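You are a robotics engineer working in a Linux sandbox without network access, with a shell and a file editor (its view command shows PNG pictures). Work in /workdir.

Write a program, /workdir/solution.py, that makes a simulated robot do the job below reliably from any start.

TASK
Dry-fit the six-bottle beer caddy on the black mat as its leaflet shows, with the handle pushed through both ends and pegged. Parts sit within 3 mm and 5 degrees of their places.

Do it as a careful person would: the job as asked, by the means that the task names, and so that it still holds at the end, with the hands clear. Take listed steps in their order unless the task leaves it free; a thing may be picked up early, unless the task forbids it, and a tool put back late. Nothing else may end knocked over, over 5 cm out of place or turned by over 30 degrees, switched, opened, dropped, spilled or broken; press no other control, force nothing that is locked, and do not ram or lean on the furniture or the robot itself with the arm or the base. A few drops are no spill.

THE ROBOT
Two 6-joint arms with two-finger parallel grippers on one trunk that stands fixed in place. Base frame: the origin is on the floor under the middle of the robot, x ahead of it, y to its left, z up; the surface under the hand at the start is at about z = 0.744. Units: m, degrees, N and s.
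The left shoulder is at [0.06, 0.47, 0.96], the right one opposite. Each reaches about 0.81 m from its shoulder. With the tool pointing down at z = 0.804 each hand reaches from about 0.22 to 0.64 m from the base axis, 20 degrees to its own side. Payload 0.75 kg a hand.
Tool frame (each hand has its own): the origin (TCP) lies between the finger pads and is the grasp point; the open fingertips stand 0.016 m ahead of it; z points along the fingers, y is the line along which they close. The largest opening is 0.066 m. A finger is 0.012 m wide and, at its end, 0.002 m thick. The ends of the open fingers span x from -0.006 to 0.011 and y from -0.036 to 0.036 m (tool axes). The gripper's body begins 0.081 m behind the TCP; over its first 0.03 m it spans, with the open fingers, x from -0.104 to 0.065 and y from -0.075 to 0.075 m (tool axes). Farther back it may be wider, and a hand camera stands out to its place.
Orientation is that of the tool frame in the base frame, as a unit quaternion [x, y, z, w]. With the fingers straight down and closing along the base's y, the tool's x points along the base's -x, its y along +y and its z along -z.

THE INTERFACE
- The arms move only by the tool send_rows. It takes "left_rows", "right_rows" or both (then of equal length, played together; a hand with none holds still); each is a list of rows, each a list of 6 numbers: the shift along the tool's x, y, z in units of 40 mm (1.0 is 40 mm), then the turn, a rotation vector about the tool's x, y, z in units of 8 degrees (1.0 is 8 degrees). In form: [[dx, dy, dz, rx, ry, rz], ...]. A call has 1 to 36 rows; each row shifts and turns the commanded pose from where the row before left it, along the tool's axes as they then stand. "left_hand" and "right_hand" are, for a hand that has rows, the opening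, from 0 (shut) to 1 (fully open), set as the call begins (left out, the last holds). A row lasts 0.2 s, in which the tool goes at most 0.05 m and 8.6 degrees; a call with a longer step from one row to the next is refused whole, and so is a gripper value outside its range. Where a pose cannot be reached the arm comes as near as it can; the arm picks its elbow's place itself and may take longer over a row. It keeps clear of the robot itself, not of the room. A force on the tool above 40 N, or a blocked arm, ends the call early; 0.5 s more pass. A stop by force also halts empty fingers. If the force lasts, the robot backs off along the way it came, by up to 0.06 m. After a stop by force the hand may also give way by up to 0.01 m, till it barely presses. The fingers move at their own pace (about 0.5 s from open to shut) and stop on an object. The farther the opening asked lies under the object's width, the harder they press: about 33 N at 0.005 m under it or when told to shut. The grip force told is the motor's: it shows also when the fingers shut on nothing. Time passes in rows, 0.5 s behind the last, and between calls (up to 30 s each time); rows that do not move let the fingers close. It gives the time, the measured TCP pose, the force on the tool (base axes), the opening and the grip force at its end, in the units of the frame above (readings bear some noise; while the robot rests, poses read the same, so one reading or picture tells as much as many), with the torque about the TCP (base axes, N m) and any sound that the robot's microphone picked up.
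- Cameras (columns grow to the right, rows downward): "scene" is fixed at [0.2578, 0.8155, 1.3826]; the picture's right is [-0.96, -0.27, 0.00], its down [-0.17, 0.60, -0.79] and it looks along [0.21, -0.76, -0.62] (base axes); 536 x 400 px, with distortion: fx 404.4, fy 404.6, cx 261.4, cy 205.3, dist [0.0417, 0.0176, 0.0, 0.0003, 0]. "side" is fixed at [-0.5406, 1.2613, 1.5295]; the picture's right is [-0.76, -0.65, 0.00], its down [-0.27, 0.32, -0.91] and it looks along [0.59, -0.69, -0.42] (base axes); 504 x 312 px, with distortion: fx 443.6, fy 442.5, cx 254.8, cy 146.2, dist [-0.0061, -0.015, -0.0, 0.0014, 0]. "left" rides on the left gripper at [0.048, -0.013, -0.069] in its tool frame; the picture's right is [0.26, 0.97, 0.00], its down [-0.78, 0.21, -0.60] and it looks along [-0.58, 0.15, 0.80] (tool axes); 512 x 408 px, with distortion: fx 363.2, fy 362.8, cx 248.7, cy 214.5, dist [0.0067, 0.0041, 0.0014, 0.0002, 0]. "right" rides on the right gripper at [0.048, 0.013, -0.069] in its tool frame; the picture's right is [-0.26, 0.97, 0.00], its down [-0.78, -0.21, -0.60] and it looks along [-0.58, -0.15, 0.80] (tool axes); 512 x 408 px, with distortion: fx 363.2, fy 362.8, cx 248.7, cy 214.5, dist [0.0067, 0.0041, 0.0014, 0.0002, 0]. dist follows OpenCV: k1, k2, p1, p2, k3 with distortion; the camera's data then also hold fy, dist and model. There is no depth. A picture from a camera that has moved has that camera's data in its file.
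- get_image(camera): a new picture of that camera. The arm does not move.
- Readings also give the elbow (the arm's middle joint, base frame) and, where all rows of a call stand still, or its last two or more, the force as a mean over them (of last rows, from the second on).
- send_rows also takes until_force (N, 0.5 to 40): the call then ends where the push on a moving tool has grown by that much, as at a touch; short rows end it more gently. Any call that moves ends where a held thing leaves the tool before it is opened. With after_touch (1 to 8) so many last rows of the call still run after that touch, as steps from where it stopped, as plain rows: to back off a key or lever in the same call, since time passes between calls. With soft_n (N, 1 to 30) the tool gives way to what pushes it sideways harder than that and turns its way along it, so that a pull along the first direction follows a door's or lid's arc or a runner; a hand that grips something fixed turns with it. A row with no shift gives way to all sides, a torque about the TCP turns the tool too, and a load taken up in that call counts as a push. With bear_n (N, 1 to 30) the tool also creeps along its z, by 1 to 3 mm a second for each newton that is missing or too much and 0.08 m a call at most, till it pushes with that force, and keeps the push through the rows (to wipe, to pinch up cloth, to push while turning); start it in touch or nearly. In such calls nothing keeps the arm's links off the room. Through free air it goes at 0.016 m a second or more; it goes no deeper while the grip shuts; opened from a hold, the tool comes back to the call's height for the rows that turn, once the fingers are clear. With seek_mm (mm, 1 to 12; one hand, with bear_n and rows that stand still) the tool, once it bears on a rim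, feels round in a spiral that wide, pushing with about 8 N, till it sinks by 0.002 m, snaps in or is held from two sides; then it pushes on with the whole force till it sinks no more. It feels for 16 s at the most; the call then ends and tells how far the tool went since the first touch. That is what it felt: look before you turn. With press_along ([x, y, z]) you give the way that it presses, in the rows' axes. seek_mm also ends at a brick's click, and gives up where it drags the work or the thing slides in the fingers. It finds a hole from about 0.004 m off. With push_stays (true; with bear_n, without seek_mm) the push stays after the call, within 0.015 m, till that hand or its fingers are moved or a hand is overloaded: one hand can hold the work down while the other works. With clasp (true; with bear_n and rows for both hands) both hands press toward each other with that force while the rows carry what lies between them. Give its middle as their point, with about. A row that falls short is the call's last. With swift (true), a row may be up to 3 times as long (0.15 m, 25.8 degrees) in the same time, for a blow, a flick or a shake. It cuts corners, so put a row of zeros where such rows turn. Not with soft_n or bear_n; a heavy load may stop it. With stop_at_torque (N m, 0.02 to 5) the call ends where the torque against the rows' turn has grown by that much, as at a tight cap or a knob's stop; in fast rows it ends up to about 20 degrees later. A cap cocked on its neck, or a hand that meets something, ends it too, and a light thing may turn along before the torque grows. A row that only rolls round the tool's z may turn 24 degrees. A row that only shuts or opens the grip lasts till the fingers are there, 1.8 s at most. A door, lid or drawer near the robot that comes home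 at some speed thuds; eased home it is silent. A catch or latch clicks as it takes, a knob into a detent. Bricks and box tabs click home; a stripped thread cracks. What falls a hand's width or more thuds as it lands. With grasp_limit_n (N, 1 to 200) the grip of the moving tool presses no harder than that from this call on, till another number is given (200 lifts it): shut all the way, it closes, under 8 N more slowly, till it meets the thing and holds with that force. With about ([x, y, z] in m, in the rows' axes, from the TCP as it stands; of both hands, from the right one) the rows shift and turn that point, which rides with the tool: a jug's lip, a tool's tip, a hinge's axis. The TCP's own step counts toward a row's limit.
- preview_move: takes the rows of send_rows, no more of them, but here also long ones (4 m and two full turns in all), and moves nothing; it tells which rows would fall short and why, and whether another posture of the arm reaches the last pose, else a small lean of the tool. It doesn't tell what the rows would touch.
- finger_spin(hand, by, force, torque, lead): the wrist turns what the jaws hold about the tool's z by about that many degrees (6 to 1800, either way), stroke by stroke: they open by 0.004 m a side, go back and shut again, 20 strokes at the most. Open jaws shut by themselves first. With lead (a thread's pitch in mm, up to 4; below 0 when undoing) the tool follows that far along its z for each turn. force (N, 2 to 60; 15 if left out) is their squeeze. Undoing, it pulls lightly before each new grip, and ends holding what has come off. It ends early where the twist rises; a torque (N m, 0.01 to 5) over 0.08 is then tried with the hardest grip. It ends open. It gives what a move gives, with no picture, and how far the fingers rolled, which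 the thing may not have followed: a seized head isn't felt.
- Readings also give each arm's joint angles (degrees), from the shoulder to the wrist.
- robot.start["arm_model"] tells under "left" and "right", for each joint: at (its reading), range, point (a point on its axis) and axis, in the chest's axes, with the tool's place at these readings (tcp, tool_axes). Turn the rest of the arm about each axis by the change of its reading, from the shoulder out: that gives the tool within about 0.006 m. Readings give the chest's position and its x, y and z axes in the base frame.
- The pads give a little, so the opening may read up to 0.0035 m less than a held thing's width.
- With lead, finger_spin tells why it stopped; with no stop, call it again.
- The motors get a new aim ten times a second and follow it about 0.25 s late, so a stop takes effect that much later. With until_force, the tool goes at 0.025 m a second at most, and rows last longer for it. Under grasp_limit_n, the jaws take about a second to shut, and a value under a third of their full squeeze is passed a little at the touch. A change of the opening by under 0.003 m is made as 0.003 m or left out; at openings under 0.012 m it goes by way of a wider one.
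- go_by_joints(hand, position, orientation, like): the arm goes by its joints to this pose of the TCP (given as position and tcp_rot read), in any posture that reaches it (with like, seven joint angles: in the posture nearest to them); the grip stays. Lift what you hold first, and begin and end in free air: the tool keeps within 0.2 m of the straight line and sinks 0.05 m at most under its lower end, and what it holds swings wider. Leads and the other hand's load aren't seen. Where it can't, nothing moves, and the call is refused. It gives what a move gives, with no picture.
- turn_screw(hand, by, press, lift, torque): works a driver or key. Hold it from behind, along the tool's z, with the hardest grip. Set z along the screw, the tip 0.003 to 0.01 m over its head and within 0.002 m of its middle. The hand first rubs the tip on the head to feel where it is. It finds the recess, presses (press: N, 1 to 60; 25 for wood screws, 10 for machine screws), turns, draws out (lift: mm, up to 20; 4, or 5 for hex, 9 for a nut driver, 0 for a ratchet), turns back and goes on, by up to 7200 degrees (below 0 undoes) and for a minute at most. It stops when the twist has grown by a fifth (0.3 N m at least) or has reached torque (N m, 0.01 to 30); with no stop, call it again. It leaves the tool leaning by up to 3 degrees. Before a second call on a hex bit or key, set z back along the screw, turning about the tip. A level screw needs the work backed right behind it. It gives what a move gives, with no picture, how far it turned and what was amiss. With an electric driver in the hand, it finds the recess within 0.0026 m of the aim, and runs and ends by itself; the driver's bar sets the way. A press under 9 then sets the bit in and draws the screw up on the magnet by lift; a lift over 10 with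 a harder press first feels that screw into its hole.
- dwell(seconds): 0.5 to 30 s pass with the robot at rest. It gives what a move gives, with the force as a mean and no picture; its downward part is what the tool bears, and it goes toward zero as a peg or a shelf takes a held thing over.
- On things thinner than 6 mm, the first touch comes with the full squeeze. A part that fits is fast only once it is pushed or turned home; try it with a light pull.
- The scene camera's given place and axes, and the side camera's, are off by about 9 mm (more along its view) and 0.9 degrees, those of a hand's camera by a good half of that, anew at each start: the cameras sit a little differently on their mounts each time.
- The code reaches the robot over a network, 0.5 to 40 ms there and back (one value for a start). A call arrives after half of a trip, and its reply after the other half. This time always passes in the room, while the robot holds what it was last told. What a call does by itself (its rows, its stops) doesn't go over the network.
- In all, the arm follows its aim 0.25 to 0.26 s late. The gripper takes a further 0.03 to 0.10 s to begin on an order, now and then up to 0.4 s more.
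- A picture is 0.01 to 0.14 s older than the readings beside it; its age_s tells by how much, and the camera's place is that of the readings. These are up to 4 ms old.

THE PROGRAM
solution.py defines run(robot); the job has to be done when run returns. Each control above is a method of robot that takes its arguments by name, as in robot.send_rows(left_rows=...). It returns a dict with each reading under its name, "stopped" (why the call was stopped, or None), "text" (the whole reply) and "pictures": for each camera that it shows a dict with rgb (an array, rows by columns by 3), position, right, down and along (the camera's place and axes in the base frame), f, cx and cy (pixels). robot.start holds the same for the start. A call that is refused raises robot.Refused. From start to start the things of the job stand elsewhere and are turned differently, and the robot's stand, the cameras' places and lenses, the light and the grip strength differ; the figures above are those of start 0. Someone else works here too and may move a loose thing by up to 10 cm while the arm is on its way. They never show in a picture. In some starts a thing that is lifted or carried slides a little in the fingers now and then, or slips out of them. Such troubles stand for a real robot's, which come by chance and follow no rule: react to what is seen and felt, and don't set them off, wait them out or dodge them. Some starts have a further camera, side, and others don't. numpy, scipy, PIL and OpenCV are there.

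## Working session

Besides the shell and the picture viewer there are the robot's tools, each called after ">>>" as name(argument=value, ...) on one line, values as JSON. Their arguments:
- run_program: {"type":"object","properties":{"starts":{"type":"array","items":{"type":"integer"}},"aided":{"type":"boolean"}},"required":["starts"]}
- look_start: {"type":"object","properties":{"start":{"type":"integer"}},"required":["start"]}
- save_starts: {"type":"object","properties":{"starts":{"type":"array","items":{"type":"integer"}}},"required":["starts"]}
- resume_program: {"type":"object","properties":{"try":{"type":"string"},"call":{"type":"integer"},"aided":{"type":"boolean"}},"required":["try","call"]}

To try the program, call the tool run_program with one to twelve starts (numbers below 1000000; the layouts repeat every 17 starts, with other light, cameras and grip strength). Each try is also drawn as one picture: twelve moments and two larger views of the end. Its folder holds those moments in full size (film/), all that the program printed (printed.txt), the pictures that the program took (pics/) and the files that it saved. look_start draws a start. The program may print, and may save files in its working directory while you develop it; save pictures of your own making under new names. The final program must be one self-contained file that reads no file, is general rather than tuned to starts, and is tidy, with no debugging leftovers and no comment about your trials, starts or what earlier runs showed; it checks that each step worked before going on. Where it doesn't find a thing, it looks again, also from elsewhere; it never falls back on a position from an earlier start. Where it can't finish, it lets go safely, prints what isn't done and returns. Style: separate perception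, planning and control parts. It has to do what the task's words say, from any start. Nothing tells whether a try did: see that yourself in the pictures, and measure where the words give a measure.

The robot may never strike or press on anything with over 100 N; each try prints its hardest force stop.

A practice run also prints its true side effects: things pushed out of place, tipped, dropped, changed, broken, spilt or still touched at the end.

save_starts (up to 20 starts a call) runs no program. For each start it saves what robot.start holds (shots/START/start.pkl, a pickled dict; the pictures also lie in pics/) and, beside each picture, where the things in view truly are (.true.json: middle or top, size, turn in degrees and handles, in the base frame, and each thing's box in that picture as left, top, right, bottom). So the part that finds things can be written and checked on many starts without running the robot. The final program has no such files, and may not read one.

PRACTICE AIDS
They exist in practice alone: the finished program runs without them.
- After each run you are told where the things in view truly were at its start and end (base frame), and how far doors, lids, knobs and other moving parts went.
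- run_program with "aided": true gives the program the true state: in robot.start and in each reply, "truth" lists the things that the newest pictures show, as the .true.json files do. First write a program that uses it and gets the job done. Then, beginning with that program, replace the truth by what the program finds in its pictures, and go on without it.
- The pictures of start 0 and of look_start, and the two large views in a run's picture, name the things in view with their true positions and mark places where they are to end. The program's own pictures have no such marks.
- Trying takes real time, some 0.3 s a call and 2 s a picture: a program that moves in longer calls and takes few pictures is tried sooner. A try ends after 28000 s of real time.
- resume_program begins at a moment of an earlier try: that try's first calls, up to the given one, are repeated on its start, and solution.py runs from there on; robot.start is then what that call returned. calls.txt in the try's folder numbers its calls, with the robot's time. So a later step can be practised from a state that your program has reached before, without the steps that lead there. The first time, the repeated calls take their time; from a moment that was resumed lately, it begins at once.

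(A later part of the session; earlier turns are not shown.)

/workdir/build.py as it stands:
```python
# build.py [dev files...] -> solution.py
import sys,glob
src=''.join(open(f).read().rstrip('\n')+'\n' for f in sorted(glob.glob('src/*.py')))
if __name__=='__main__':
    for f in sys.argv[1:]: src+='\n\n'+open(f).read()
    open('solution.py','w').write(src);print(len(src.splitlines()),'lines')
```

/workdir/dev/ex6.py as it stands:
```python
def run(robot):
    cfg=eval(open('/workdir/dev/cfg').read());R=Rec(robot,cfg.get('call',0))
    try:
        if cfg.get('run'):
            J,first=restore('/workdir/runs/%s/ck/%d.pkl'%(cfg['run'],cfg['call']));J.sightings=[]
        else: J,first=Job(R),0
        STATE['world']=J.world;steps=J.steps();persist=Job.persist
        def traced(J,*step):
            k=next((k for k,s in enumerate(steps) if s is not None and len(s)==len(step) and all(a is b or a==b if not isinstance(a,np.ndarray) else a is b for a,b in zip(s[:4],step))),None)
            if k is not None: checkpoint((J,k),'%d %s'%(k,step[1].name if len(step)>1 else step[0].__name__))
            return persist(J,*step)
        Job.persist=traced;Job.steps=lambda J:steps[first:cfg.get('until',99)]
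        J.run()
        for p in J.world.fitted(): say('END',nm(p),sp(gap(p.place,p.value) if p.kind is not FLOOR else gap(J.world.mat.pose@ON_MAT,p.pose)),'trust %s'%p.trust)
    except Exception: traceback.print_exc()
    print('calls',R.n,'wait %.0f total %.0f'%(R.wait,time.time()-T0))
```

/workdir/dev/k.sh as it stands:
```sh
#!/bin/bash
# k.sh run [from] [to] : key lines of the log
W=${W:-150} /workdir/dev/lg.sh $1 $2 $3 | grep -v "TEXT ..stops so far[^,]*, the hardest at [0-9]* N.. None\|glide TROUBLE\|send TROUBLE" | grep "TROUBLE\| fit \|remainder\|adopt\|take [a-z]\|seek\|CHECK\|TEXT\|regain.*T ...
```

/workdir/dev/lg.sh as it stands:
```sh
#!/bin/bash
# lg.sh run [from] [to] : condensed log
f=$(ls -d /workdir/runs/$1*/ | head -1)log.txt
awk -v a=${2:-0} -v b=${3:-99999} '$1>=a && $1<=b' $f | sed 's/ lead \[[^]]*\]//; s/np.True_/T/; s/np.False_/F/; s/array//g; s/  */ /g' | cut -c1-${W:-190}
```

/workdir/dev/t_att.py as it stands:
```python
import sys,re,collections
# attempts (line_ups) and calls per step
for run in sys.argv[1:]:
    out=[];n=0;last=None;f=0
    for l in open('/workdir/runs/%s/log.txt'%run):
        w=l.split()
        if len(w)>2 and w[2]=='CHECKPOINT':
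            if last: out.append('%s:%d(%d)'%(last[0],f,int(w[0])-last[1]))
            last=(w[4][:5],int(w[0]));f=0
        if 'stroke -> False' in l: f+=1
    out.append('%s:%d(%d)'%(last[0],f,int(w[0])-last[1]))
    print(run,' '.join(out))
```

```bash
cd /workdir && W=170 dev/k.sh 034_start103 | grep -v END; diff -r src src_bak_ctx12 | head -90
```

```text
232 CHECKPOINT 7 pale slat 232
232 take pale_slat0 left c[-125. 0. -9.] tilt 7 head -76 q[ 2. 63. 42. 7. 74. 91.] cost 2.6
241 take pale_slat0 right c[125. 0. 9.] tilt 47 head 69 q[ 58. -6. 89. 11. 51. -33.] cost 13.1
251 fit pale_slat0 f4.5 right c[124. -0. 9.] tilt 60 head 86 q[15. 59. 50. 65. 64. 82.] cost 12.9
260 rem 2.7 a 0.2 off [-0.1 -0.1 1.8 -0. -0.5 -0. ]
263 fit -> (([-0.8, 0.2, 0. , 0. , -0.1, 0.1]), 'floor', ([ 1.2, -1.3, 0.5, 0.3, 0.1, -3.9]))
268 adopt -> ('pale_slat0', T, ([-1.1, 0.1, -0.2, 0.9, -0.1, 0.1]))
268 CHECKPOINT 8 pale slat 268
268 take pale_slat1 left c[0. 0. 7.] tilt 23 head 179 q[ 20. 39. 90. 8. 73. -164.] cost 2.4
278 fit pale_slat1 f1.5 left c[ 1. -0. 8.] tilt 22 head -93 q[ 43. 57. 44. 19. 65. -57.] cost 4.5
288 rem -1.6 a 2.6 off [-0.2 2. -2.5 -0.3 0.5 0.3]
292 rem 0.3 a 0.7 off [-0.3 0.5 0.1 -0.3 -0.1 0. ]
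295 fit -> (([-0.9, 0. , 0.1, 0.5, -0.1, -0.1]), 'floor', ([ 1.8, -0.7, 0.4, 0.3, 0.1, -3.7]))
295 adopt -> ('pale_slat1', T, ([-0.9, 0. , 0.1, 0.5, -0.1, -0.1]))
295 CHECKPOINT 9 red slat 295
295 take red_slat0 left c[0. 0. 7.] tilt 8 head 2 q[ 41. 34. 98. -8. 43. -134.] cost 0.5
303 take red_slat0 right c[-125. 0. -9.] tilt 26 head 68 q[ 58. 7. 83. 5. 65. -15.] cost 11.2
311 fit red_slat0 f2.7 right c[-124. -0. -9.] tilt 67 head 86 q[14. 61. 52. 74. 66. 75.] cost 10.8
321 rem 4.7 a 0.4 off [-0.3 0.2 3.4 0.1 0.6 0.1]
324 fit -> (([-0.4, 0.1, 0.4, -0.4, -0.2, 0.1]), 'floor', ([ 2. , -0.7, 0.5, 0.3, 0.1, -3.6]))
324 adopt -> ('red_slat0', T, ([-0.4, 0.1, 0.4, -0.4, -0.2, 0.1]))
diff -r src/h_fit.py src_bak_ctx12/h_fit.py
147,148c147,148
<                        (ahead, (against, -9), (against, -8)), (back - 2.5, (against, -11), (against, -10)),
<                        (back - 2.5, (against, -22), (against, -20)), (back, (wiggle / 2, -27), (wiggle / 2, -25))]
---
>                        (ahead, (against, -9), (against, -8)), (back, (against, -11), (against, -10)),
>                        (back, (against, -22), (against, -20)), (back, (wiggle / 2, -27), (wiggle / 2, -25))]
152c152
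<             return [Stage(0, spread((0.8, 1, 2), (1, 0.5, 0.35)), path, 7.5), *lowering]
---
>             return [Stage(0, spread((0.8, 1, 2), (1, 0.5, 0.35)), path, 6), *lowering]
164,168c164,168
<             first = [(0, 4, 17), (0, -1.5, 12), (wiggle, -2.5, 11), (-wiggle, -3.5, 10), (0, -5, 8), (0, -8, 5)]
<             second = [(0, -8, 5), (0, -9, -1.5), (wiggle, -9, -2.5), (-wiggle, -9, -3.5), (0, -9, -5), (0, -9, -9)]
<             first, second = ([spanning(end, 15, along, (0, a), (0, b)) for along, a, b in strokes] for strokes in (first, second))
<             tolerance = spread((0.35, 0.8, 2), (1, 0.5, 0.25))
<             return [Stage(0, tolerance, first, 5), Stage(1, tolerance, second, 5.5), Stage(1, None, [second[-1], shift(z=-MM)], 3.5)]
---
>             first = [(0, 4, 17), (0, -1.5, 12), (wiggle, -2.5, 11), (-wiggle, -3.5, 10), (0, -7, 6)]
>             second = [(0, -7, 5), (0, -8, -1.5), (wiggle, -9, -2.5), (-wiggle, -9, -3.5), (0, -11, -9), (0, -16, -16)]
>             return [Stage(mate, spread((0.35, 0.8, 2), (1, 0.5, 0.25)),
>                           [spanning(end, 15, along, (0, a), (0, b)) for along, a, b in strokes], 4)
>                     for mate, strokes in enumerate((first, second))]
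diff -r src/m_work.py src_bak_ctx12/m_work.py
9d8
<     AHEAD = 20 * MM
61c60
<             drive.settle(part.pose @ hold.grip, at, spread((1.5, 1.5, 1), 1.5), 3)
---
>             drive.settle(part.pose @ hold.grip, at, spread((1.5, 1, 1), 1.5), 2)
127,137d125
<     def thrust(self, poses):
<         """Goes through poses, but never aims far ahead of the part, so that a jam builds up little force."""
<         for pose in poses:
<             before = np.inf
<             while (distance := norm(gap(self.part.pose, pose)[:3])) > self.AHEAD:
<                 if before - distance < 4 * MM:
<                     return
<                 self.move([blend(self.part.pose, pose, self.AHEAD / distance)], 6 * MM, free=False)
<                 before = distance
<             self.move([pose], 6 * MM, free=False)
< 
210,211c198
<         joints = np.array([point for _, point in fitting.mates])
<         points = np.clip(local(stage.path[-1], joints), self.part.shape.low, self.part.shape.high)
---
>         points = np.clip(local(stage.path[-1], np.array([point for _, point in fitting.mates])), self.part.shape.low, self.part.shape.high)
218,222c205
<         poses = fitting.seat(stage.mate) @ np.array(stage.path[1:])
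<         if guided:
<             self.thrust(poses)
<         else:
<             self.move(poses, 2 * MM, free=False)
---
>         self.move(fitting.seat(stage.mate) @ np.array(stage.path[1:]), 6 * MM if guided else 2 * MM, free=False)
diff -r src/n_job.py src_bak_ctx12/n_job.py
35c35
<             except Exception as trouble:  # whatever has gone wrong, the hands must not be left holding something
---
>             except (Trouble, self.crew.robot.Refused, ValueError) as trouble:
```

```bash
cd /workdir && echo "dict()" > dev/cfg && python3 build.py dev/trace.py dev/ex6.py && cp solution.py sol_dev_035.py
```

```text
3484 lines
```

>>> run_program(starts=[112,114,116,117,118,119])

```text
start 112: the program ran to its end; ended at 1631 s after 923 calls; force stops 0; side effects: none; picture: runs/035_start112/film.png
truly, at the start (base frame, m): caddy floor middle [0.552, -0.002, 0.751], turned -90.0 degrees; end panel middle [0.505, -0.332, 0.874], turned 0.0 degrees; pale slat middle [0.419, 0.395, 0.763], turned 0.0 degrees; red slat middle [0.419, 0.226, 0.763], turned 0.0 degrees; pale slat middle [0.419, 0.311, 0.763], turned 0.0 degrees; top rail middle [0.347, -0.002, 0.757], turned -90.0 degrees; short divider middle [0.505, -0.207, 0.781], turned 0.0 degrees; handle peg middle [0.522, 0.423, 0.766], turned 19.0 degrees; end panel middle [0.505, -0.396, 0.874], turned 0.0 degrees; pale slat middle [0.419, 0.353, 0.763], turned 0.0 degrees; red slat middle [0.419, 0.185, 0.763], turned 0.0 degrees; pale slat middle [0.419, 0.269, 0.763], turned 0.0 degrees; top rail middle [0.406, 0.002, 0.757], turned -85.0 degrees; short divider middle [0.505, -0.267, 0.781], turned 0.0 degrees; handle peg middle [0.639, 0.206, 0.766], turned -126.0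 degrees; long divider middle [0.335, -0.293, 0.786], turned -90.0 degrees
truly, at the end (base frame, m): caddy floor middle [0.552, -0.002, 0.751], turned -93.0 degrees; end panel middle [0.546, -0.113, 0.872], turned -3.0 degrees; pale slat middle [0.477, 0.004, 0.837], turned 87.0 degrees; red slat middle [0.477, 0.004, 0.811], turned 87.0 degrees; pale slat middle [0.477, 0.003, 0.785], turned 86.0 degrees; top rail middle [0.469, 0.003, 0.855], turned -93.0 degrees; short divider middle [0.551, -0.037, 0.795], turned -3.0 degrees; handle peg middle [0.546, -0.127, 0.984], turned 154.0 degrees; end panel middle [0.559, 0.11, 0.872], turned 177.0 degrees; pale slat middle [0.629, -0.006, 0.837], turned 86.0 degrees; red slat middle [0.629, -0.005, 0.811], turned 87.0 degrees; pale slat middle [0.629, -0.006, 0.785], turned 87.0 degrees; top rail middle [0.637, -0.007, 0.855], turned -93.0 degrees; short divider middle [0.555, 0.035, 0.795], turned -3.0 degrees; handle peg middle [0.56, 0.126, 0.984], turned 178.0 degrees; long divider middle [0.552, -0.001, 0.792], turned 87.0 degrees
Trouble: the red slat or the caddy is not seen where it should be
Trouble: the red slat or the caddy is not seen where it should be
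Trouble: the red slat or the caddy is not seen where it should be
Trouble: the red slat or the caddy is not seen where it should be
Trouble: the red slat or the caddy is not seen where it should be
Trouble: the red slat or the caddy is not seen where it should be
Trouble: the goal is not free
Trouble: the goal is not free
Trouble: the goal is not free
Trouble: the top rail does not go in
Trouble: the handle is not where it was
The caddy is assembled.
calls 923 wait 823 total 1196

start 114: the program ran to its end; ended at 1332 s after 737 calls; force stops 0; side effects: none; picture: runs/035_start114/film.png
truly, at the start (base frame, m): caddy floor middle [0.546, -0.005, 0.751], turned -93.0 degrees; end panel middle [0.505, -0.332, 0.874], turned 0.0 degrees; pale slat middle [0.419, 0.395, 0.763], turned 0.0 degrees; red slat middle [0.419, 0.227, 0.763], turned 0.0 degrees; pale slat middle [0.381, 0.438, 0.753], turned 171.0 degrees; top rail middle [0.35, -0.002, 0.757], turned -90.0 degrees; short divider middle [0.505, -0.207, 0.781], turned 0.0 degrees; handle peg middle [0.543, 0.305, 0.77], turned 56.0 degrees; end panel middle [0.505, -0.395, 0.874], turned 0.0 degrees; pale slat middle [0.419, 0.353, 0.763], turned 0.0 degrees; red slat middle [0.419, 0.185, 0.763], turned 0.0 degrees; pale slat middle [0.419, 0.269, 0.763], turned 0.0 degrees; top rail middle [0.403, 0.003, 0.757], turned -90.0 degrees; short divider middle [0.505, -0.267, 0.781], turned 0.0 degrees; handle peg middle [0.661, 0.193, 0.766], turned 89.0 degrees; long divider middle [0.335, -0.292, 0.786], turned -90.0 degrees
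truly, at the end (base frame, m): caddy floor middle [0.551, -0.002, 0.751], turned -94.0 degrees; end panel middle [0.544, -0.114, 0.872], turned -4.0 degrees; pale slat middle [0.475, 0.004, 0.837], turned -94.0 degrees; red slat middle [0.475, 0.004, 0.811], turned 86.0 degrees; pale slat middle [0.475, 0.004, 0.785], turned 86.0 degrees; top rail middle [0.467, 0.004, 0.856], turned -94.0 degrees; short divider middle [0.549, -0.037, 0.795], turned -3.0 degrees; handle peg middle [0.543, -0.128, 0.984], turned -60.0 degrees; end panel middle [0.558, 0.111, 0.872], turned 176.0 degrees; pale slat middle [0.627, -0.006, 0.837], turned 86.0 degrees; red slat middle [0.627, -0.006, 0.811], turned 86.0 degrees; pale slat middle [0.627, -0.007, 0.785], turned 86.0 degrees; top rail middle [0.636, -0.007, 0.856], turned -94.0 degrees; short divider middle [0.553, 0.035, 0.795], turned -3.0 degrees; handle peg middle [0.559, 0.125, 0.985], turned 87.0 degrees; long divider middle [0.551, -0.001, 0.792], turned 86.0 degrees
Trouble: the peg is not where it was
The caddy is assembled.
calls 737 wait 671 total 1015

start 116: the program ran to its end; ended at 1572 s after 1067 calls; force stops 0; side effects: none; picture: runs/035_start116/film.png
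truly, at the start (base frame, m): caddy floor middle [0.552, 0.098, 0.751], turned -90.0 degrees; end panel middle [0.505, -0.232, 0.874], turned 0.0 degrees; pale slat middle [0.48, 0.547, 0.748], turned -155.0 degrees; red slat middle [0.419, 0.326, 0.763], turned 0.0 degrees; pale slat middle [0.419, 0.411, 0.763], turned 0.0 degrees; top rail middle [0.35, 0.098, 0.757], turned -90.0 degrees; short divider middle [0.505, -0.107, 0.781], turned 0.0 degrees; handle peg middle [0.408, 0.254, 0.766], turned -37.0 degrees; end panel middle [0.505, -0.296, 0.874], turned 0.0 degrees; pale slat middle [0.419, 0.452, 0.763], turned 0.0 degrees; red slat middle [0.419, 0.285, 0.763], turned 0.0 degrees; pale slat middle [0.419, 0.369, 0.763], turned 0.0 degrees; top rail middle [0.412, 0.098, 0.757], turned -90.0 degrees; short divider middle [0.505, -0.167, 0.781], turned 0.0 degrees; handle peg middle [0.331, 0.527, 0.766], turned 52.0 degrees; long divider middle [0.335, -0.193, 0.786], turned -90.0 degrees
truly, at the end (base frame, m): caddy floor middle [0.55, 0.098, 0.751], turned -87.0 degrees; end panel middle [0.555, -0.014, 0.872], turned 2.0 degrees; pale slat middle [0.48, 0.547, 0.748], turned -155.0 degrees; red slat middle [0.419, 0.326, 0.763], turned 0.0 degrees; pale slat middle [0.419, 0.411, 0.763], turned 0.0 degrees; top rail middle [0.35, 0.098, 0.757], turned -90.0 degrees; short divider middle [0.493, -0.054, 0.766], turned -179.0 degrees; handle peg middle [0.408, 0.254, 0.766], turned -37.0 degrees; end panel middle [0.545, 0.21, 0.872], turned -177.0 degrees; pale slat middle [0.419, 0.452, 0.763], turned 0.0 degrees; red slat middle [0.419, 0.285, 0.763], turned 0.0 degrees; pale slat middle [0.419, 0.369, 0.763], turned 0.0 degrees; top rail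 middle [0.412, 0.098, 0.757], turned -90.0 degrees; short divider middle [0.505, -0.167, 0.781], turned 0.0 degrees; handle peg middle [0.331, 0.527, 0.766], turned 52.0 degrees; long divider middle [0.593, 0.099, 0.763], turned 93.0 degrees
Trouble: the short divider does not go in
Trouble: the short divider does not go in
Trouble: the short divider has shifted too far in the fingers
Trouble: the left hand is not where it was sent
Trouble: the short divider does not go in
Trouble: the short divider does not go in
Trouble: the short divider does not go in
Trouble: the short divider does not sit in its place
Trouble: the short divider has shifted too far in the fingers
Trouble: the short divider has shifted too far in the fingers
Trouble: no way was found to bring the short divider into its place
Trouble: no way was found to bring the short divider into its place
Trouble: no way was found to bring the short divider into its place
Trouble: no way was found to bring the short divider into its place
Giving up: too many tries have failed
Not done: one short divider is not fitted; one short divider is not fitted; one red slat is not fitted; one red slat is not fitted; one pale slat is not fitted; one pale slat is not fitted; one pale slat is not fitted; one pale slat is not fitted; one top rail is not fitted; one top rail is not fitted; one handle is not fitted; one peg is not fitted; one peg is not fitted; one long divider sits 51.6 mm and 89.7 degrees off
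calls 1067 wait 777 total 1182

start 117: the program ran to its end; ended at 1278 s after 730 calls; force stops 0; side effects: none; picture: runs/035_start117/film.png
truly, at the start (base frame, m): caddy floor middle [0.552, -0.002, 0.751], turned -90.0 degrees; end panel middle [0.505, -0.332, 0.874], turned 0.0 degrees; pale slat middle [0.475, 0.446, 0.748], turned 17.0 degrees; red slat middle [0.419, 0.226, 0.763], turned 0.0 degrees; pale slat middle [0.419, 0.311, 0.763], turned 0.0 degrees; top rail middle [0.35, -0.002, 0.757], turned -90.0 degrees; short divider middle [0.505, -0.207, 0.781], turned 0.0 degrees; handle peg middle [0.34, 0.15, 0.766], turned -91.0 degrees; end panel middle [0.505, -0.396, 0.874], turned 0.0 degrees; pale slat middle [0.419, 0.353, 0.763], turned 0.0 degrees; red slat middle [0.419, 0.185, 0.763], turned 0.0 degrees; pale slat middle [0.419, 0.269, 0.763], turned 0.0 degrees; top rail middle [0.412, -0.002, 0.757], turned -90.0 degrees; short divider middle [0.505, -0.267, 0.781], turned 0.0 degrees; handle peg middle [0.665, 0.269, 0.766], turned 9.0 degrees; long divider middle [0.335, -0.293, 0.786], turned -90.0 degrees
truly, at the end (base frame, m): caddy floor middle [0.551, -0.002, 0.751], turned -94.0 degrees; end panel middle [0.543, -0.114, 0.872], turned -4.0 degrees; pale slat middle [0.475, 0.003, 0.837], turned 86.0 degrees; red slat middle [0.475, 0.003, 0.811], turned 86.0 degrees; pale slat middle [0.475, 0.003, 0.785], turned 86.0 degrees; top rail middle [0.467, 0.004, 0.855], turned -94.0 degrees; short divider middle [0.549, -0.038, 0.795], turned -4.0 degrees; handle peg middle [0.542, -0.132, 0.984], turned -91.0 degrees; end panel middle [0.558, 0.109, 0.872], turned 176.0 degrees; pale slat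 middle [0.627, -0.007, 0.837], turned 86.0 degrees; red slat middle [0.627, -0.007, 0.811], turned 86.0 degrees; pale slat middle [0.627, -0.008, 0.785], turned 86.0 degrees; top rail middle [0.635, -0.008, 0.855], turned -94.0 degrees; short divider middle [0.554, 0.033, 0.795], turned -3.0 degrees; handle peg middle [0.56, 0.122, 0.985], turned 59.0 degrees; long divider middle [0.551, -0.002, 0.792], turned 86.0 degrees
Not done: one peg sits 3.1 mm and 1.3 degrees off
calls 730 wait 685 total 961

start 118: the program ran to its end; ended at 1341 s after 794 calls; force stops 0; side effects: none; picture: runs/035_start118/film.png
truly, at the start (base frame, m): caddy floor middle [0.552, -0.002, 0.751], turned -90.0 degrees; end panel middle [0.505, -0.332, 0.874], turned 0.0 degrees; pale slat middle [0.419, 0.395, 0.763], turned 0.0 degrees; red slat middle [0.419, 0.226, 0.763], turned 0.0 degrees; pale slat middle [0.419, 0.311, 0.763], turned 0.0 degrees; top rail middle [0.35, -0.002, 0.757], turned -90.0 degrees; short divider middle [0.505, -0.207, 0.781], turned 0.0 degrees; handle peg middle [0.571, 0.341, 0.77], turned 0.0 degrees; end panel middle [0.505, -0.396, 0.874], turned 0.0 degrees; pale slat middle [0.419, 0.353, 0.763], turned 0.0 degrees; red slat middle [0.419, 0.185, 0.763], turned 0.0 degrees; pale slat middle [0.419, 0.269, 0.763], turned 0.0 degrees; top rail middle [0.412, -0.002, 0.757], turned -90.0 degrees; short divider middle [0.505, -0.267, 0.781], turned 0.0 degrees; handle peg middle [0.653, 0.21, 0.766], turned 96.0 degrees; long divider middle [0.335, -0.293, 0.786], turned -90.0 degrees
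truly, at the end (base frame, m): caddy floor middle [0.552, -0.003, 0.751], turned -93.0 degrees; end panel middle [0.546, -0.115, 0.872], turned -3.0 degrees; pale slat middle [0.476, 0.001, 0.837], turned 87.0 degrees; red slat middle [0.476, 0.002, 0.811], turned 87.0 degrees; pale slat middle [0.476, 0.001, 0.785], turned 87.0 degrees; top rail middle [0.468, 0.002, 0.855], turned -93.0 degrees; short divider middle [0.55, -0.039, 0.795], turned -4.0 degrees; handle peg middle [0.545, -0.129, 0.984], turned -56.0 degrees; end panel middle [0.558, 0.109, 0.872], turned 177.0 degrees; pale slat middle [0.628, -0.007, 0.837], turned 87.0 degrees; red slat middle [0.628, -0.007, 0.811], turned 87.0 degrees; pale slat middle [0.628, -0.007, 0.785], turned 87.0 degrees; top rail middle [0.636, -0.007, 0.855], turned -93.0 degrees; short divider middle [0.554, 0.034, 0.795], turned -4.0 degrees; handle peg middle [0.559, 0.124, 0.984], turned 30.0 degrees; long divider middle [0.552, -0.003, 0.792], turned -93.0 degrees
Trouble: the end panel does not go in
The caddy is assembled.
calls 794 wait 710 total 1031

start 119: the program ran to its end; ended at 1407 s after 740 calls; force stops 0; side effects: none; picture: runs/035_start119/film.png
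truly, at the start (base frame, m): caddy floor middle [0.552, -0.002, 0.751], turned -90.0 degrees; end panel middle [0.505, -0.332, 0.874], turned 0.0 degrees; pale slat middle [0.419, 0.395, 0.763], turned 0.0 degrees; red slat middle [0.419, 0.227, 0.763], turned 0.0 degrees; pale slat middle [0.419, 0.311, 0.763], turned 0.0 degrees; top rail middle [0.35, -0.002, 0.757], turned -90.0 degrees; short divider middle [0.505, -0.207, 0.781], turned 0.0 degrees; handle peg middle [0.581, 0.373, 0.77], turned -92.0 degrees; end panel middle [0.505, -0.395, 0.874], turned 0.0 degrees; pale slat middle [0.413, 0.436, 0.753], turned -4.0 degrees; red slat middle [0.419, 0.185, 0.763], turned 0.0 degrees; pale slat middle [0.419, 0.269, 0.763], turned 0.0 degrees; top rail middle [0.412, -0.002, 0.757], turned -90.0 degrees; short divider middle [0.505, -0.267, 0.781], turned 0.0 degrees; handle peg middle [0.586, 0.175, 0.77], turned 101.0 degrees; long divider middle [0.335, -0.292, 0.786], turned -90.0 degrees
truly, at the end (base frame, m): caddy floor middle [0.552, -0.003, 0.751], turned -94.0 degrees; end panel middle [0.544, -0.115, 0.872], turned -4.0 degrees; pale slat middle [0.476, 0.003, 0.837], turned 86.0 degrees; red slat middle [0.476, 0.003, 0.811], turned 86.0 degrees; pale slat middle [0.475, 0.002, 0.785], turned 86.0 degrees; top rail middle [0.467, 0.003, 0.855], turned -94.0 degrees; short divider middle [0.55, -0.039, 0.795], turned -4.0 degrees; handle peg middle [0.543, -0.129, 0.984], turned 57.0 degrees; end panel middle [0.559, 0.109, 0.872], turned 176.0 degrees; pale slat middle [0.627, -0.007, 0.837], turned -94.0 degrees; red slat middle [0.628, -0.007, 0.811], turned 86.0 degrees; pale slat middle [0.627, -0.007, 0.785], turned 86.0 degrees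; top rail middle [0.635, -0.008, 0.855], turned -94.0 degrees; short divider middle [0.555, 0.033, 0.795], turned 176.0 degrees; handle peg middle [0.559, 0.125, 0.984], turned 105.0 degrees; long divider middle [0.552, -0.002, 0.792], turned -94.0 degrees
Trouble: the peg is not where it was
The caddy is assembled.
calls 740 wait 688 total 1055
```

```bash
cd /workdir && python3 dev/t_att.py 035_start112 035_start114 035_start116 035_start117 035_start118 035_start119; W=150 dev/k.sh 035_start116 | awk '/CHECKPOINT 4/,0' | head -90
```

```text
035_start112 surve:0(16) set_f:0(32) end:2(65) end:1(44) long:0(31) short:0(34) short:0(44) pale:0(32) pale:0(26) red:0(45) red:0(151) pale:0(38) pale:0(28) top:5(104) top:0(35) handl:1(108) peg:0(47) peg:0(36) inspe:0(7)
035_start114 surve:0(17) set_f:0(67) end:0(27) end:1(49) long:0(30) short:1(42) short:0(40) pale:0(33) pale:0(34) red:0(33) red:0(24) pale:0(38) pale:0(30) top:0(31) top:0(37) handl:0(95) peg:0(65) peg:0(38) inspe:0(7)
035_start116 surve:0(18) set_f:0(67) end:2(54) end:2(74) long:0(63) short:28(791)
035_start117 surve:0(14) set_f:0(52) end:0(21) end:1(54) long:0(34) short:1(42) short:0(40) pale:1(42) pale:0(27) red:0(33) red:0(23) pale:1(34) pale:0(33) top:0(43) top:0(37) handl:0(90) peg:0(34) peg:1(70) inspe:0(7)
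035_start118 surve:0(10) set_f:0(84) end:5(83) end:1(50) long:0(33) short:0(30) short:0(38) pale:1(42) pale:1(35) red:0(30) red:0(27) pale:1(44) pale:0(19) top:2(63) top:0(30) handl:0(82) peg:0(45) peg:0(42) inspe:0(7)
035_start119 surve:0(16) set_f:0(84) end:0(42) end:0(39) long:0(23) short:1(44) short:0(47) pale:0(31) pale:0(23) red:0(32) red:0(26) pale:0(31) pale:0(23) top:0(37) top:0(31) handl:0(101) peg:0(74) peg:0(29) inspe:0(7)
213 CHECKPOINT 4 long divider 213
213 seek short_divider0
227 seek -> (False, '[ 505. -211. 817.] x[-1. -0.01 0. ] z[-0. 0.06 -1. ]')
227 take long_divider0 right c[-49. 0. 66.] tilt 45 head 90 q[ 16. 17. 135. 76. 44. 40.] cost 0.2
237 take long_divider0 left c[62. 0. 66.] tilt 73 head -2 q[ 71. 22. 103. -87. 63. -99.] cost 4.3
246 fit long_divider0 f2.4 left c[62. 0. 66.] tilt 33 head -41 q[ 44. 45. 71. -2. 31. -46.] cost 4.1
269 rem 2.1 a 2.1 off [-1.6 2.1 1.4 0.2 0.3 0.4]
276 fit -> (([-0.6, 0.3, -0.1, -0.3, -0.2, -0.1]), 'floor', ([-1. , -3. , 0.2, 0.1, -0. , 3. ]))
276 adopt -> ('long_divider0', T, ([-0.6, 0.3, -0.1, -0.3, -0.2, -0.1]))
276 CHECKPOINT 5 short divider 276
276 take short_divider0 right c[57. 0. 48.] tilt 16 head 13 q[ 47. 40. 86. -13. 41. -125.] cost 4.4
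286 take short_divider0 left c[-40. 0. 61.] tilt 66 head -116 q[31. 22. 78. 67. 82. 24.] cost 1.0
291 regain -> ('short_divider0', True)
295 fit short_divider0 f0.0 left c[-41. 0. 61.] tilt 76 head 3 q[ 60. 53. 83. -99. 61. 134.] cost 1.0
304 rem 0.1 a 1.0 off [-0.6 -0.8 0.1 0. -0.1 0.1]
313 regain -> ('short_divider0', True)
313 rem 7.0 a 6.8 off [ 7.6 0.4 7.1 -0.1 -6.9 -0.5]
319 regain -> ('short_divider0', True)
319 regain -> ('long_divider0', True)
338 rem 6.6 a 2.6 off [-2.4 -0.1 6.6 -0.3 -1.6 0.1]
358 rem 6.5 a 0.4 off [ 0.5 0. 6.5 0.3 -1.3 0.1]
364 rem 7.0 a 1.2 off [-1. -0.1 7. 0.1 -1.3 0.5]
366 fit TROUBLE the short divider does not go in
367 fit short_divider0 f0.0 left c[-46. -1. 70.] tilt 53 head -2 q[ 54. 44. 81. -72. 42. 106.] cost 1.1
379 rem 3.0 a 2.8 off [ 0.3 -2.8 3. -0.2 -1.1 -1.1]
388 regain -> ('long_divider0', True)
388 rem 9.3 a 4.7 off [-4.3 -0.2 9.3 0. -3.2 0.4]
400 rem -1.4 a 3.6 off [ 3.5 1. -1.4 -0.1 -0.2 -0.1]
405 rem 9.3 a 4.0 off [ 1.2 -4.4 9.3 -0.8 -2.5 -0.4]
407 rem 10.2 a 6.0 off [ 3.4 -7. 10.4 -1.5 -4.5 -0.8]
417 rem -1.7 a 1.1 off [-0. 1.1 -1.7 0.3 -0.4 0.3]
422 rem 6.1 a 1.7 off [ 2.2 -0.5 6.1 -0.1 -0.9 0.1]
424 rem 5.5 a 3.8 off [ 5.4 -2.5 5.5 -0.2 -4. -0.4]
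426 rem 6.0 a 5.3 off [ 6.3 -3.7 6.1 0.5 -4.3 -0.9]
441 rem 3.0 a 6.5 off [ 6. -2.7 3. -0.7 -0.6 -0.3]
443 fit TROUBLE the short divider does not go in
444 fit short_divider0 f0.0 left c[-46. -0. 72.] tilt 42 head 1 q[ 52. 45. 72. -48. 46. 84.] cost 1.3
449 regain -> ('long_divider0', True)
458 rem 1.2 a 0.7 off [ 0.1 -0.7 1.2 -0.7 0.3 -0. ]
473 rem -0.6 a 1.6 off [-0.4 -1.5 -0.6 0.3 -0.4 -0.4]
477 rem 7.6 a 4.4 off [ 2. -4.7 7.6 -0.6 -1.3 -0.6]
483 regain -> ('short_divider0', True)
491 rem -0.3 a 0.4 off [-0.4 0.2 -0.3 -0.4 0.6 0.2]
495 rem 6.6 a 2.4 off [ 1.7 -2.4 6.6 -0.4 -0.8 -0.1]
497 rem 7.6 a 4.6 off [ 5.3 -4.5 7.7 -1.2 -4.1 0.2]
500 line_up TROUBLE the short divider has shifted too far in the fingers
501 fit TROUBLE the short divider has shifted too far in the fingers
505 take short_divider0 right c[57. -0. 61.] tilt 60 head 125 q[26. 30. 93. 61. 81. 49.] cost 6.3
516 take short_divider0 left c[-57. 0. 61.] tilt 38 head -72 q[ 50. 3. 87. 16. 56. -16.] cost 1.1
524 fit short_divider0 f0.0 left c[-57. 0. 61.] tilt 75 head 3 q[ 60. 52. 83. -99. 61. 134.] cost 1.1
538 rem -1.2 a 0.7 off [-0.5 0.4 -1.2 0.3 -0.1 0. ]
541 regain -> ('long_divider0', True)
542 regain -> ('long_divider0', True)
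542 regain -> ('floor0', True)
542 settle TROUBLE the left hand is not where it was sent
542 line_up TROUBLE the left hand is not where it was sent
543 fit TROUBLE the left hand is not where it was sent
544 fit short_divider0 f0.0 left c[-57. -0. 59.] tilt 78 head 4 q[ 62. 53. 84. -100. 65. 137.] cost 1.1
562 rem 1.3 a 1.0 off [-0.8 -0.5 1.3 -0.2 0.6 0.1]
573 rem -0.2 a 0.9 off [-0. 0.9 -0.2 0. 0.1 0.2]
577 rem 7.6 a 1.9 off [ 1.6 -2.3 7.6 -1.1 -0.8 0.1]
579 rem 7.9 a 3.4 off [ 3.7 -3.3 8. -0.8 -2.7 -0. ]
581 rem 6.9 a 3.9 off [ 5.5 -3.2 7.1 -0.3 -4.7 0.6]
591 rem -1.0 a 0.3 off [ 0.1 -0.2 -1. -0. 0.3 -0.3]
595 rem 6.7 a 1.0 off [ 0.6 -1. 6.7 -0.1 -0.5 0.1]
597 rem 5.9 a 3.0 off [ 1. -3.2 5.9 -0.2 -1. -0.1]
599 regain -> ('short_divider0', True)
599 rem 5.9 a 4.7 off [ 4.9 -4.8 6.1 -0.7 -5. -0. ]
609 rem -1.8 a 1.3 off [-0.8 1.1 -1.8 0. 0.5 0.1]
613 rem 6.9 a 2.1 off [ 2.1 -1.3 6.9 -0.1 -0.7 0.1]
615 rem 6.6 a 3.6 off [ 4.2 -1.6 6.6 0.6 -1.9 0.1]
617 rem 6.3 a 5.2 off [ 6.9 -3.3 6.5 0.3 -4.9 -0.1]
630 rem -0.5 a 1.0 off [-1. 0.2 -0.5 -0. 0.6 0.1]
634 rem 6.3 a 3.2 off [ 3.2 -2.1 6.3 -0.5 -0.8 -0.4]
636 rem 6.2 a 4.7 off [ 4.7 -3.6 6.3 -0.4 -2. -0.5]
638 fit TROUBLE the short divider does not go in
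639 fit short_divider0 f0.0 left c[-57. -0. 59.] tilt 66 head 4 q[ 60. 48. 84. -88. 55. 126.] cost 1.1
656 rem 1.2 a 0.3 off [-0. -0.2 1.2 -0.2 -0.1 -0. ]
664 rem -0.9 a 1.0 off [-0.9 0. -0.9 0.4 -0.1 -0.4]
668 rem 6.9 a 2.1 off [ 0.5 -2.2 6.9 -0.2 -0.8 -0.3]
670 rem 6.4 a 4.6 off [ 3.4 -4.5 6.4 -0.4 -2.4 -0.5]
680 rem -0.7 a 2.3 off [-1. 2.1 -0.7 0.6 -0.2 0.1]
684 rem 6.6 a 2.1 off [ 2.5 -0.8 6.6 -0. -0.9 -0. ]
686 rem 6.0 a 4.7 off [ 5.9 -2.1 6.1 0.4 -3. 0. ]
695 rem 1.0 a 0.6 off [ 0. -0.6 1. -0.1 -0.2 -0.3]
699 rem 8.0 a 2.3 off [ 2.2 -2. 8. 0.4 -2.5 -0.2]
701 rem 7.6 a 3.1 off [ 5.2 -1.4 7.7 0.9 -4.6 -0.2]
703 rem 6.8 a 3.2 off [ 5.6 -1.7 7. 1. -5.2 0.1]
708 regain -> ('end_panel1', True)
708 regain -> ('end_panel0', True)
```

```bash
cd /workdir && W=150 dev/k.sh 035_start117 | awk '/CHECKPOINT 15/,0' | grep -v "END \(pale\|red\|top\|short\|long\)"; for r in 033_start105 033_start106 033_start107 033_start108 033_start110 035_start112 035_start114 035_start118 035_start119; do grep "END \(handle\|peg\|end_p\)" runs/$r/log.txt | awk '{$1="";$2="";$3="";print}' | sed 's/trust.*//' | tr '\n' ' '; echo; done
```

```text
529 CHECKPOINT 15 handle 529
529 take handle0 right c[-35. 0. -0.] tilt 22 head 91 q[ 56. 35. 102. 28. 28. -56.] cost 0.3
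537 fit handle0 f0.0 right c[-33. 0. 0.] tilt 23 head 86 q[ 27. 39. 48. 20. 81. -60.] cost 3.0
563 rem -0.2 a 2.5 off [-0.2 1.1 -0.9 0.4 -0.1 -0.4]
565 rem 0.6 a 2.6 off [ 0.6 0.5 -1.1 -0.3 0.2 -0.8]
568 rem 3.9 a 4.0 off [ 3.8 0.3 -0.1 0.2 -0.4 -1.4]
572 rem -0.1 a 1.2 off [-0.1 0.1 -0.2 0.3 -0.1 -0.4]
576 rem 1.6 a 0.9 off [ 1.6 0.3 -0.3 -0.5 0.1 0.5]
579 regain -> ('end_panel0', True)
579 fit -> (([111.9, 0.7, -0. , -1.4, 0.1, 0.4]), 'floor', ([-0.3, -1.3, 0.1, 0.2, 0.3, -3.8]))
579 take handle0 right c[-78. 0. -0.] tilt 89 head 19 q[ 52. 38. 90. -132. 47. 55.] cost 3.1
588 fit handle0 f0.0 right c[-79. 1. 0.] tilt 90 head 19 q[ 58. 56. 54. -113. 43. 30.] cost 3.0
604 rem 0.4 a 2.1 off [ 0.4 -0.6 -1.2 0.2 -0.3 -0.3]
606 rem 4.1 a 1.4 off [ 4.1 0.3 -1.2 0.2 0.1 -0.2]
609 rem -1.1 a 1.5 off [-1.1 -0.1 -0.8 -0.2 0.4 -0.1]
613 regain -> ('end_panel1', True)
616 rem 0.3 a 1.6 off [ 0.3 0.4 -0. 0.7 0.6 0.3]
619 fit -> (([ 0.1, 0.4, -0.4, 1. , -0.2, -0.1]), 'floor', ([ 0.3, -1.1, 0.2, 0.2, 0.3, -3.7]))
619 adopt -> ('handle0', T, ([ 0.1, 0.4, -0.4, 1. , -0.2, -0.1]))
619 CHECKPOINT 16 peg 619
619 adopt -> ('handle0', T, ([ 0.1, 0.4, -0.4, 1. , -0.2, -0.1]))
619 take peg0 right c[ 0. 0. 19.] tilt 60 head 86 q[ 59. 56. 73. 104. 24. -120.] cost 0.1
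627 fit peg0 f0.6 right c[-0. -0. 19.] tilt 60 head 86 q[ 19. 31. 72. 63. 64. -91.] cost 3.8
633 regain -> ('peg0', True)
645 rem 0.3 a 0.9 off [-0.6 -0.9 0.3 0.3 -0.8 0.3]
648 rem 0.0 a 0.5 off [ 0.3 -0.3 0. -0.2 0. 0.4]
650 rem -0.4 a 0.3 off [ 0. -0.3 -0.4 -0.2 0.2 0.2]
653 fit -> (([-0.4, 0.2, 0.3, 0.5, -0.1, 0. ]), 'floor', ([ 0.3, -1.2, 0.2, 0.2, 0.2, -3.5]))
653 adopt -> ('peg0', T, ([-0.4, 0.2, 0.3, 0.5, -0.1, 0. ]))
653 CHECKPOINT 17 peg 653
653 adopt -> ('handle0', T, ([ 0.8, 0.5, -0.6, -0.3, -0.2, -0.1]))
653 take peg1 left c[ 0. 0. 22.] tilt 68 head -39 q[ 10. 52. 89. 130. 37. -148.] cost 0.5
661 fit peg1 f1.0 left c[ 0. 0. 21.] tilt 68 head -4 q[ 47. 24. 88. -81. 40. 98.] cost 3.6
669 regain -> ('end_panel1', True)
669 regain slide True handle0 [-9.7 0. 0.1 -0.2 -0. -0. ]
671 regain -> ('end_panel1', True)
688 rem 7.1 a 2.3 off [-2.2 -0.7 7.1 -0.7 -0.2 -0.4]
706 rem -1.9 a 1.5 off [ 1.7 0.3 -1.9 -0.7 0.4 -0. ]
709 rem 3.4 a 2.4 off [ 2.2 0.5 3.4 -0.2 -0.2 0.1]
711 rem 2.9 a 2.2 off [ 2.1 0.6 2.9 -0.1 -0. 0.1]
713 rem 4.3 a 1.9 off [ 1.5 1. 4.3 0.5 -0. 0.1]
715 rem 4.2 a 2.4 off [ 1.8 1.2 4.2 1. -0.1 0. ]
717 rem 3.6 a 2.6 off [2.3 1.3 3.6 0.4 0.3 0. ]
720 regain -> ('peg1', True)
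720 fit -> (([-1.6, 1.1, -1.5, -1.8, -0.9, -0. ]), 'floor', ([-0.2, -2.2, 0.2, 0.3, 0.2, -4. ]))
723 adopt -> ('peg1', T, ([ 1.7, 1.2, 0.6, -0. , -2.8, 0. ]))
723 CHECKPOINT 18 inspect 723
730 END floor0 [ 0.2 -1.7 0.3 0.3 0.2 -3.8] trust [3. 3.]
730 END end_panel0 [-0.4 -0.2 0.4 0. 0.1 0. ] trust [3. 3.]
730 END end_panel1 [-0. -0.1 0.8 -0.1 0.1 -0.1] trust [3. 3.]
730 END handle0 [ 1.8 0.6 0.4 0.7 -0. -0.1] trust [3. 3.]
730 END peg0 [3.1 0.1 0.1 1.3 0.1 0. ] trust [1.97 2.95]
730 END peg1 [ 1.7 1.3 0.3 -0.1 -2.9 -0. ] trust [3. 3.]
   end_panel0 [ 0.4 -0. 0.1 -0. 0.1 0.1]     end_panel1 [-0.4 0.2 0.5 -0.1 0.1 -0. ]     handle0 [-0.4 0.4 -0.2 -1.4 0. 0.3]     peg0 [-0.9 0.8 -0.3 0.2 0.1 0. ]     peg1 [-0.3 -0.8 0.5 0.4 -0.1 -0. ]  
   end_panel0 [-0.9 0.2 -0.6 0.3 0.3 0.1]     end_panel1 [-0.1 0.2 0.4 0.2 0.2 0.1]     handle0 [ 0.6 0.8 -0.4 -1.7 0.3 0. ]     peg0 [-0.7 0.9 -0.7 0.9 0.6 -0. ]     peg1 [ 0.4 0.5 0.4 -0.1 0. 0. ]  
   end_panel0 [ 0. 0.1 0. 0.1 0.1 -0. ]     end_panel1 [-0.2 0.3 0.6 -0. 0.1 0.1]     handle0 [-0.4 0.7 0.1 -1.3 0.1 0.1]     peg0 [ 2.8 0.4 -0.5 1. -0.1 0. ]     peg1 [-0.3 0.4 0.6 -0.5 -2. -0.1]  
   end_panel0 [0.1 0.1 0.2 0.1 0.2 0. ]     end_panel1 [-0.3 0.3 0.1 -0.1 0.2 0. ]     handle0 [-2.2 1.8 -0.8 -2.4 -0.1 0.1]     peg0 [-0.7 1.7 0.1 0. -0. -0. ]     peg1 [-1.4 1. -0.5 1.8 -0.9 -0. ]  
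   end_panel0 [-0.3 0.2 0. 0.1 0.1 0. ]     end_panel1 [ 0.3 -0. -0.1 -0.1 0. -0. ]     handle0 [-0.6 0.6 -0.1 -0.7 -0. -0.1]     peg0 [-0.5 0.2 0.1 0.8 0.3 -0. ]     peg1 [ 0.4 1.3 -0.1 2. 0.2 0. ]  
   end_panel0 [-0.2 -0. 0.4 0.2 -0. 0.2]     end_panel1 [ 0. 0.3 0.9 -0.1 -0.1 -0. ]     handle0 [-1.1 0.3 -0.1 -0.9 0.1 0. ]     peg0 [-0. -0.1 0.3 -2. 0.2 -0. ]     peg1 [-1.1 -1. 0.1 0.2 -0.2 -0. ]  
   end_panel0 [-0.3 0.1 0.1 0.1 0.1 0.1]     end_panel1 [-0.1 -0.1 0.4 -0.5 -0.1 0.1]     handle0 [-1.4 0.2 0.3 0.2 0.1 0.2]     peg0 [-1.6 -0.3 0.3 0.7 -0.3 0. ]     peg1 [-0.7 -0.4 0.1 -0.3 -0. -0. ]  
   end_panel0 [0. 0.1 0.3 0.1 0. 0. ]     end_panel1 [-0.2 0. 0.6 -0.1 0. -0.2]     handle0 [-0.9 0.3 -0.1 0.5 -0.1 0.1]     peg0 [-0.6 1.1 -1. -5.4 0.1 0. ]     peg1 [-0.9 0.4 0.3 0.1 -0. 0. ]  
   end_panel0 [-0.3 -0.1 0.6 0.1 0.1 -0.1]     end_panel1 [-0.3 0.3 0.4 -0.1 0. -0. ]     handle0 [-1.9 -0. 0.1 -0.5 0. 0.1]     peg0 [-1.4 -0.6 0.2 -2.4 0.3 -0. ]     peg1 [-1.4 -0.9 0.7 -1.5 -0. -0. ]  
```

```bash
cd /workdir && W=220 dev/lg.sh 035_start116 205 229; ls runs/035_start116/ov | awk -F_ '$1>=200 && $1<=315' | tr '\n' ' '
```

```text
 205 284 settle -> [-0.1 0.7 0.4 -0.7 0.1 0.1]
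 205 284 line_up -> doubt 1.22
 205 284 stroke 
 206 285 glide -> left err [ 0.2 0.8 -0.2] 0.2 F [ 2. -1. 4.] w 11.5
 207 287 look -> right floor0 962/0.53 end_panel0 775/0.47 end_panel1 697/0.44 long_divider0 72/0.71 red_slat0 246/0.57 red_slat1 209/0.54 top_rail0 758/0.57 top_rail1 802/0.49 handle0 232/0.85 | inhand [-1.8 -0.2 0.9 -0
 207 287 remainder -> -0.2 of 4.0 astray 0.5 off [ 0.2 0.6 -0.3 -0.3 -0.2 0.2]
 207 287 stroke -> True
 207 287 stroke 
 208 288 glide -> left err [ 0.1 0.5 -0.1] 0.1 F [ 9. -9. -12.] w 11.5
 209 288 glide -> left err [0.3 0.1 2.5] 0.3 F [-8. 7. 6.] w 11.5
 210 290 look -> right floor0 955/0.54 end_panel0 775/0.51 end_panel1 683/0.45 long_divider0 72/0.70 red_slat0 246/0.56 red_slat1 191/0.53 top_rail0 748/0.57 top_rail1 802/0.49 handle0 223/0.88 | inhand [-1.7 -0.2 0.7 0.
 210 290 remainder -> 2.1 of 4.0 astray 0.6 off [-0.3 -0.4 2.1 -0.3 0.3 -0.2]
 210 290 stroke -> True
 211 291 grip -> left F [-5. 5. 5.] w 40.3
 212 292 glide -> left err [ 0.1 -0.8 -0.8] 0.3 F [ 8. -8. -9.] w 40.3
 213 293 look -> right floor0 967/0.56 end_panel0 775/0.50 end_panel1 721/0.45 long_divider0 72/0.72 red_slat0 167/0.52 red_slat1 96/0.39 top_rail0 748/0.55 top_rail1 802/0.51 handle0 232/0.87
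 213 293 fit -> (([ 0.1, -0.3, -0.2, -0.2, 0. , -0.1]), 'floor', ([-1.9, -2.9, 0.4, 0.1, 0. , 2.9]))
 213 293 adopt -> ('end_panel1', T, ([ 0.1, -0.3, -0.2, -0.2, 0. , -0.1]))
 213 293 CHECKPOINT 4 long divider 213
 213 293 seek short_divider0
 214 294 look -> scene floor0 220/0.41 end_panel0 282/0.37 end_panel1 511/0.42 short_divider1 101/0.36 red_slat0 333/0.32! red_slat1 333/0.38! pale_slat0 341/0.40! pale_slat1 350/0.46 pale_slat2 360/0.47 pale_slat3 447/0
 215 295 look -> side floor0 145/0.18 end_panel0 372/0.37 end_panel1 509/0.43 red_slat0 219/0.48 red_slat1 225/0.60 pale_slat0 232/0.58 pale_slat1 239/0.39 pale_slat2 337/0.35 pale_slat3 365/0.45 top_rail0 133/0.39 top_r
 215 296 best -> [ 261. -149. 741.] x[-0.04 1. -0. ] z[-0.14 -0. 0.99] score 25 wit 0 [(46, 159), (-6, 46)]
 215 296 inspect short_divider0 trust [0. 0.]
 215 296 best -> right promise 0.67
 216 299 travel -> 2 corners q[47. 39. 77. 36. 86. 54.] right err [-0.1 -0. -1.3] 0.7 F [-10. -10. 2.] w 65.9
 217 300 look -> right long_divider0 215/0.65 top_rail1 418/0.71 handle0 411/0.40
 217 300 inspect -> trust [0. 0.]
 217 302 best -> [ 362. -124. 808.] x[ 0.04 -0.92 -0.39] z[-1. -0.03 -0.02] score 88 wit 0 [(0, 0), (0, 0), (87, 439)]
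 217 302 inspect short_divider0 trust [0. 0.]
 217 302 best -> right promise 0.48
 218 304 travel -> 3 corners q[ 70. 42. 66. -21. 87. -2.] right err [0. 1.6 0.6] 0.2 F [ 5. 17. -3.] w 65.9
 219 305 look -> right floor0 462/0.69 long_divider0 416/0.70 short_divider1 113/0.60 top_rail0 869/0.52 top_rail1 1011/0.61 handle0 608/0.79
 219 305 inspect -> trust [0. 0.]
 219 309 best -> [353. -85. 818.] x[ 0.13 -0.86 -0.5 ] z[-0.98 -0.03 -0.2 ] score 221 wit 1 [(0, 0), (0, 0), (-29, 133), (340, 1046)]
 219 309 inspect short_divider0 trust [0. 0.]
 219 310 best -> left promise 1.21
 220 312 travel -> 4 corners q[ 62. -4. 131. 6. 23. 11.] left err [ 0.1 -0.3 0.4] 0.3 F [ 1. -1. 7.] w 65.9
 221 314 regain -> ('top_rail0', False)
 221 314 look -> left floor0 360/0.50 end_panel0 973/0.53 long_divider0 398/0.55 short_divider1 256/0.46 top_rail0 847/0.45! top_rail1 1027/0.53 handle0 614/0.63
 221 314 inspect -> trust [0. 0.]
 221 318 best -> [ 353. -101. 818.] x[ 0.12 -0.89 -0.45] z[-0.98 -0.02 -0.22] score 189 wit 1 [(0, 0), (0, 0), (-25, 276), (393, 1237), (-77, 414)]
 221 318 inspect short_divider0 trust [0. 0.]
 221 318 best -> right promise 0.48
 222 321 travel -> 3 corners q[40. 49. 64. 51. 86. 50.] right err [ 1.6 -2.3 0.8] 0.2 F [1. 0. 5.] w 65.9
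 223 321 look -> right floor0 95/0.71 long_divider0 118/0.40 top_rail0 757/0.64 top_rail1 906/0.78 handle0 612/0.37
 223 321 inspect -> trust [0. 0.]
 223 325 best -> [ 353. -102. 817.] x[ 0.12 -0.89 -0.45] z[-0.98 -0.02 -0.21] score 99 wit 1 [(0, 0), (0, 0), (-20, 279), (385, 1261), (-77, 419), (-136, 972)]
 223 325 sweep 792
 224 327 travel -> 3 corners q[40. 30. 74. -7. 93. 18.] right err [ 1.5 -2.1 0.5] 0.6 F [14. 12. -3.] w 65.9
 225 328 look -> right floor0 83/0.61 short_divider1 608/0.73
 225 332 best -> [ 506. -211. 816.] x[-1. -0. -0.] z[ 0. 0.05 -1. ] score 202 wit 2 [(8, 41), (0, 0), (0, 0), (41, 196), (59, 239), (0, 0), (72, 267)]
 225 332 inspect short_divider0 trust [0. 0.]
 225 332 best -> right promise 0.50
 226 334 travel -> 2 corners q[ 41. 28. 88. -10. 51. 6.] right err [0.1 0.5 2. ] 0.3 F [12. 10. -4.] w 65.9
 227 335 look -> right floor0 444/0.60 end_panel0 421/0.50 short_divider0 940/0.59 short_divider1 756/0.69
 227 335 inspect -> trust [3. 3.]
 227 335 seek -> (False, '[ 505. -211. 817.] x[-1. -0.01 0. ] z[-0. 0.06 -1. ]')
 227 340 plan -> [('right', 0.2), ('left', 4.6)]
 227 340 take long_divider0 right c[-49. 0. 66.] tilt 45 head 90 q[ 16. 17. 135. 76. 44. 40.] cost 0.2
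 229 342 travel -> 3 corners q[ 4. 5. 135. 59. 55. 51.] right err [-0.2 0.3 1.5] 0.3 F [10. 0. -5.] w 65.9
0201_right.jpg 0207_right.jpg 0210_right.jpg 0213_right.jpg 0214_scene.jpg 0215_side.jpg 0217_right.jpg 0219_right.jpg 0221_left.jpg 0221_regain.jpg 0223_right.jpg 0225_right.jpg 0227_right.jpg 0230_right.jpg 0232_right.jpg 0240_left.jpg 0242_left.jpg 0251_right.jpg 0253_right.jpg 0258_right.jpg 0263_right.jpg 0269_right.jpg 0273_right.jpg 0276_right.jpg 0278_right.jpg 0280_right.jpg 0289_left.jpg 0289_regain.jpg 0291_left.jpg 0291_regain.jpg 0299_right.jpg 0301_right.jpg 0302_left.jpg 0302_regain.jpg 0304_right.jpg 0306_right.jpg 0307_right.jpg 0309_right.jpg 0311_right.jpg 0313_regain.jpg 0313_right.jpg 
```

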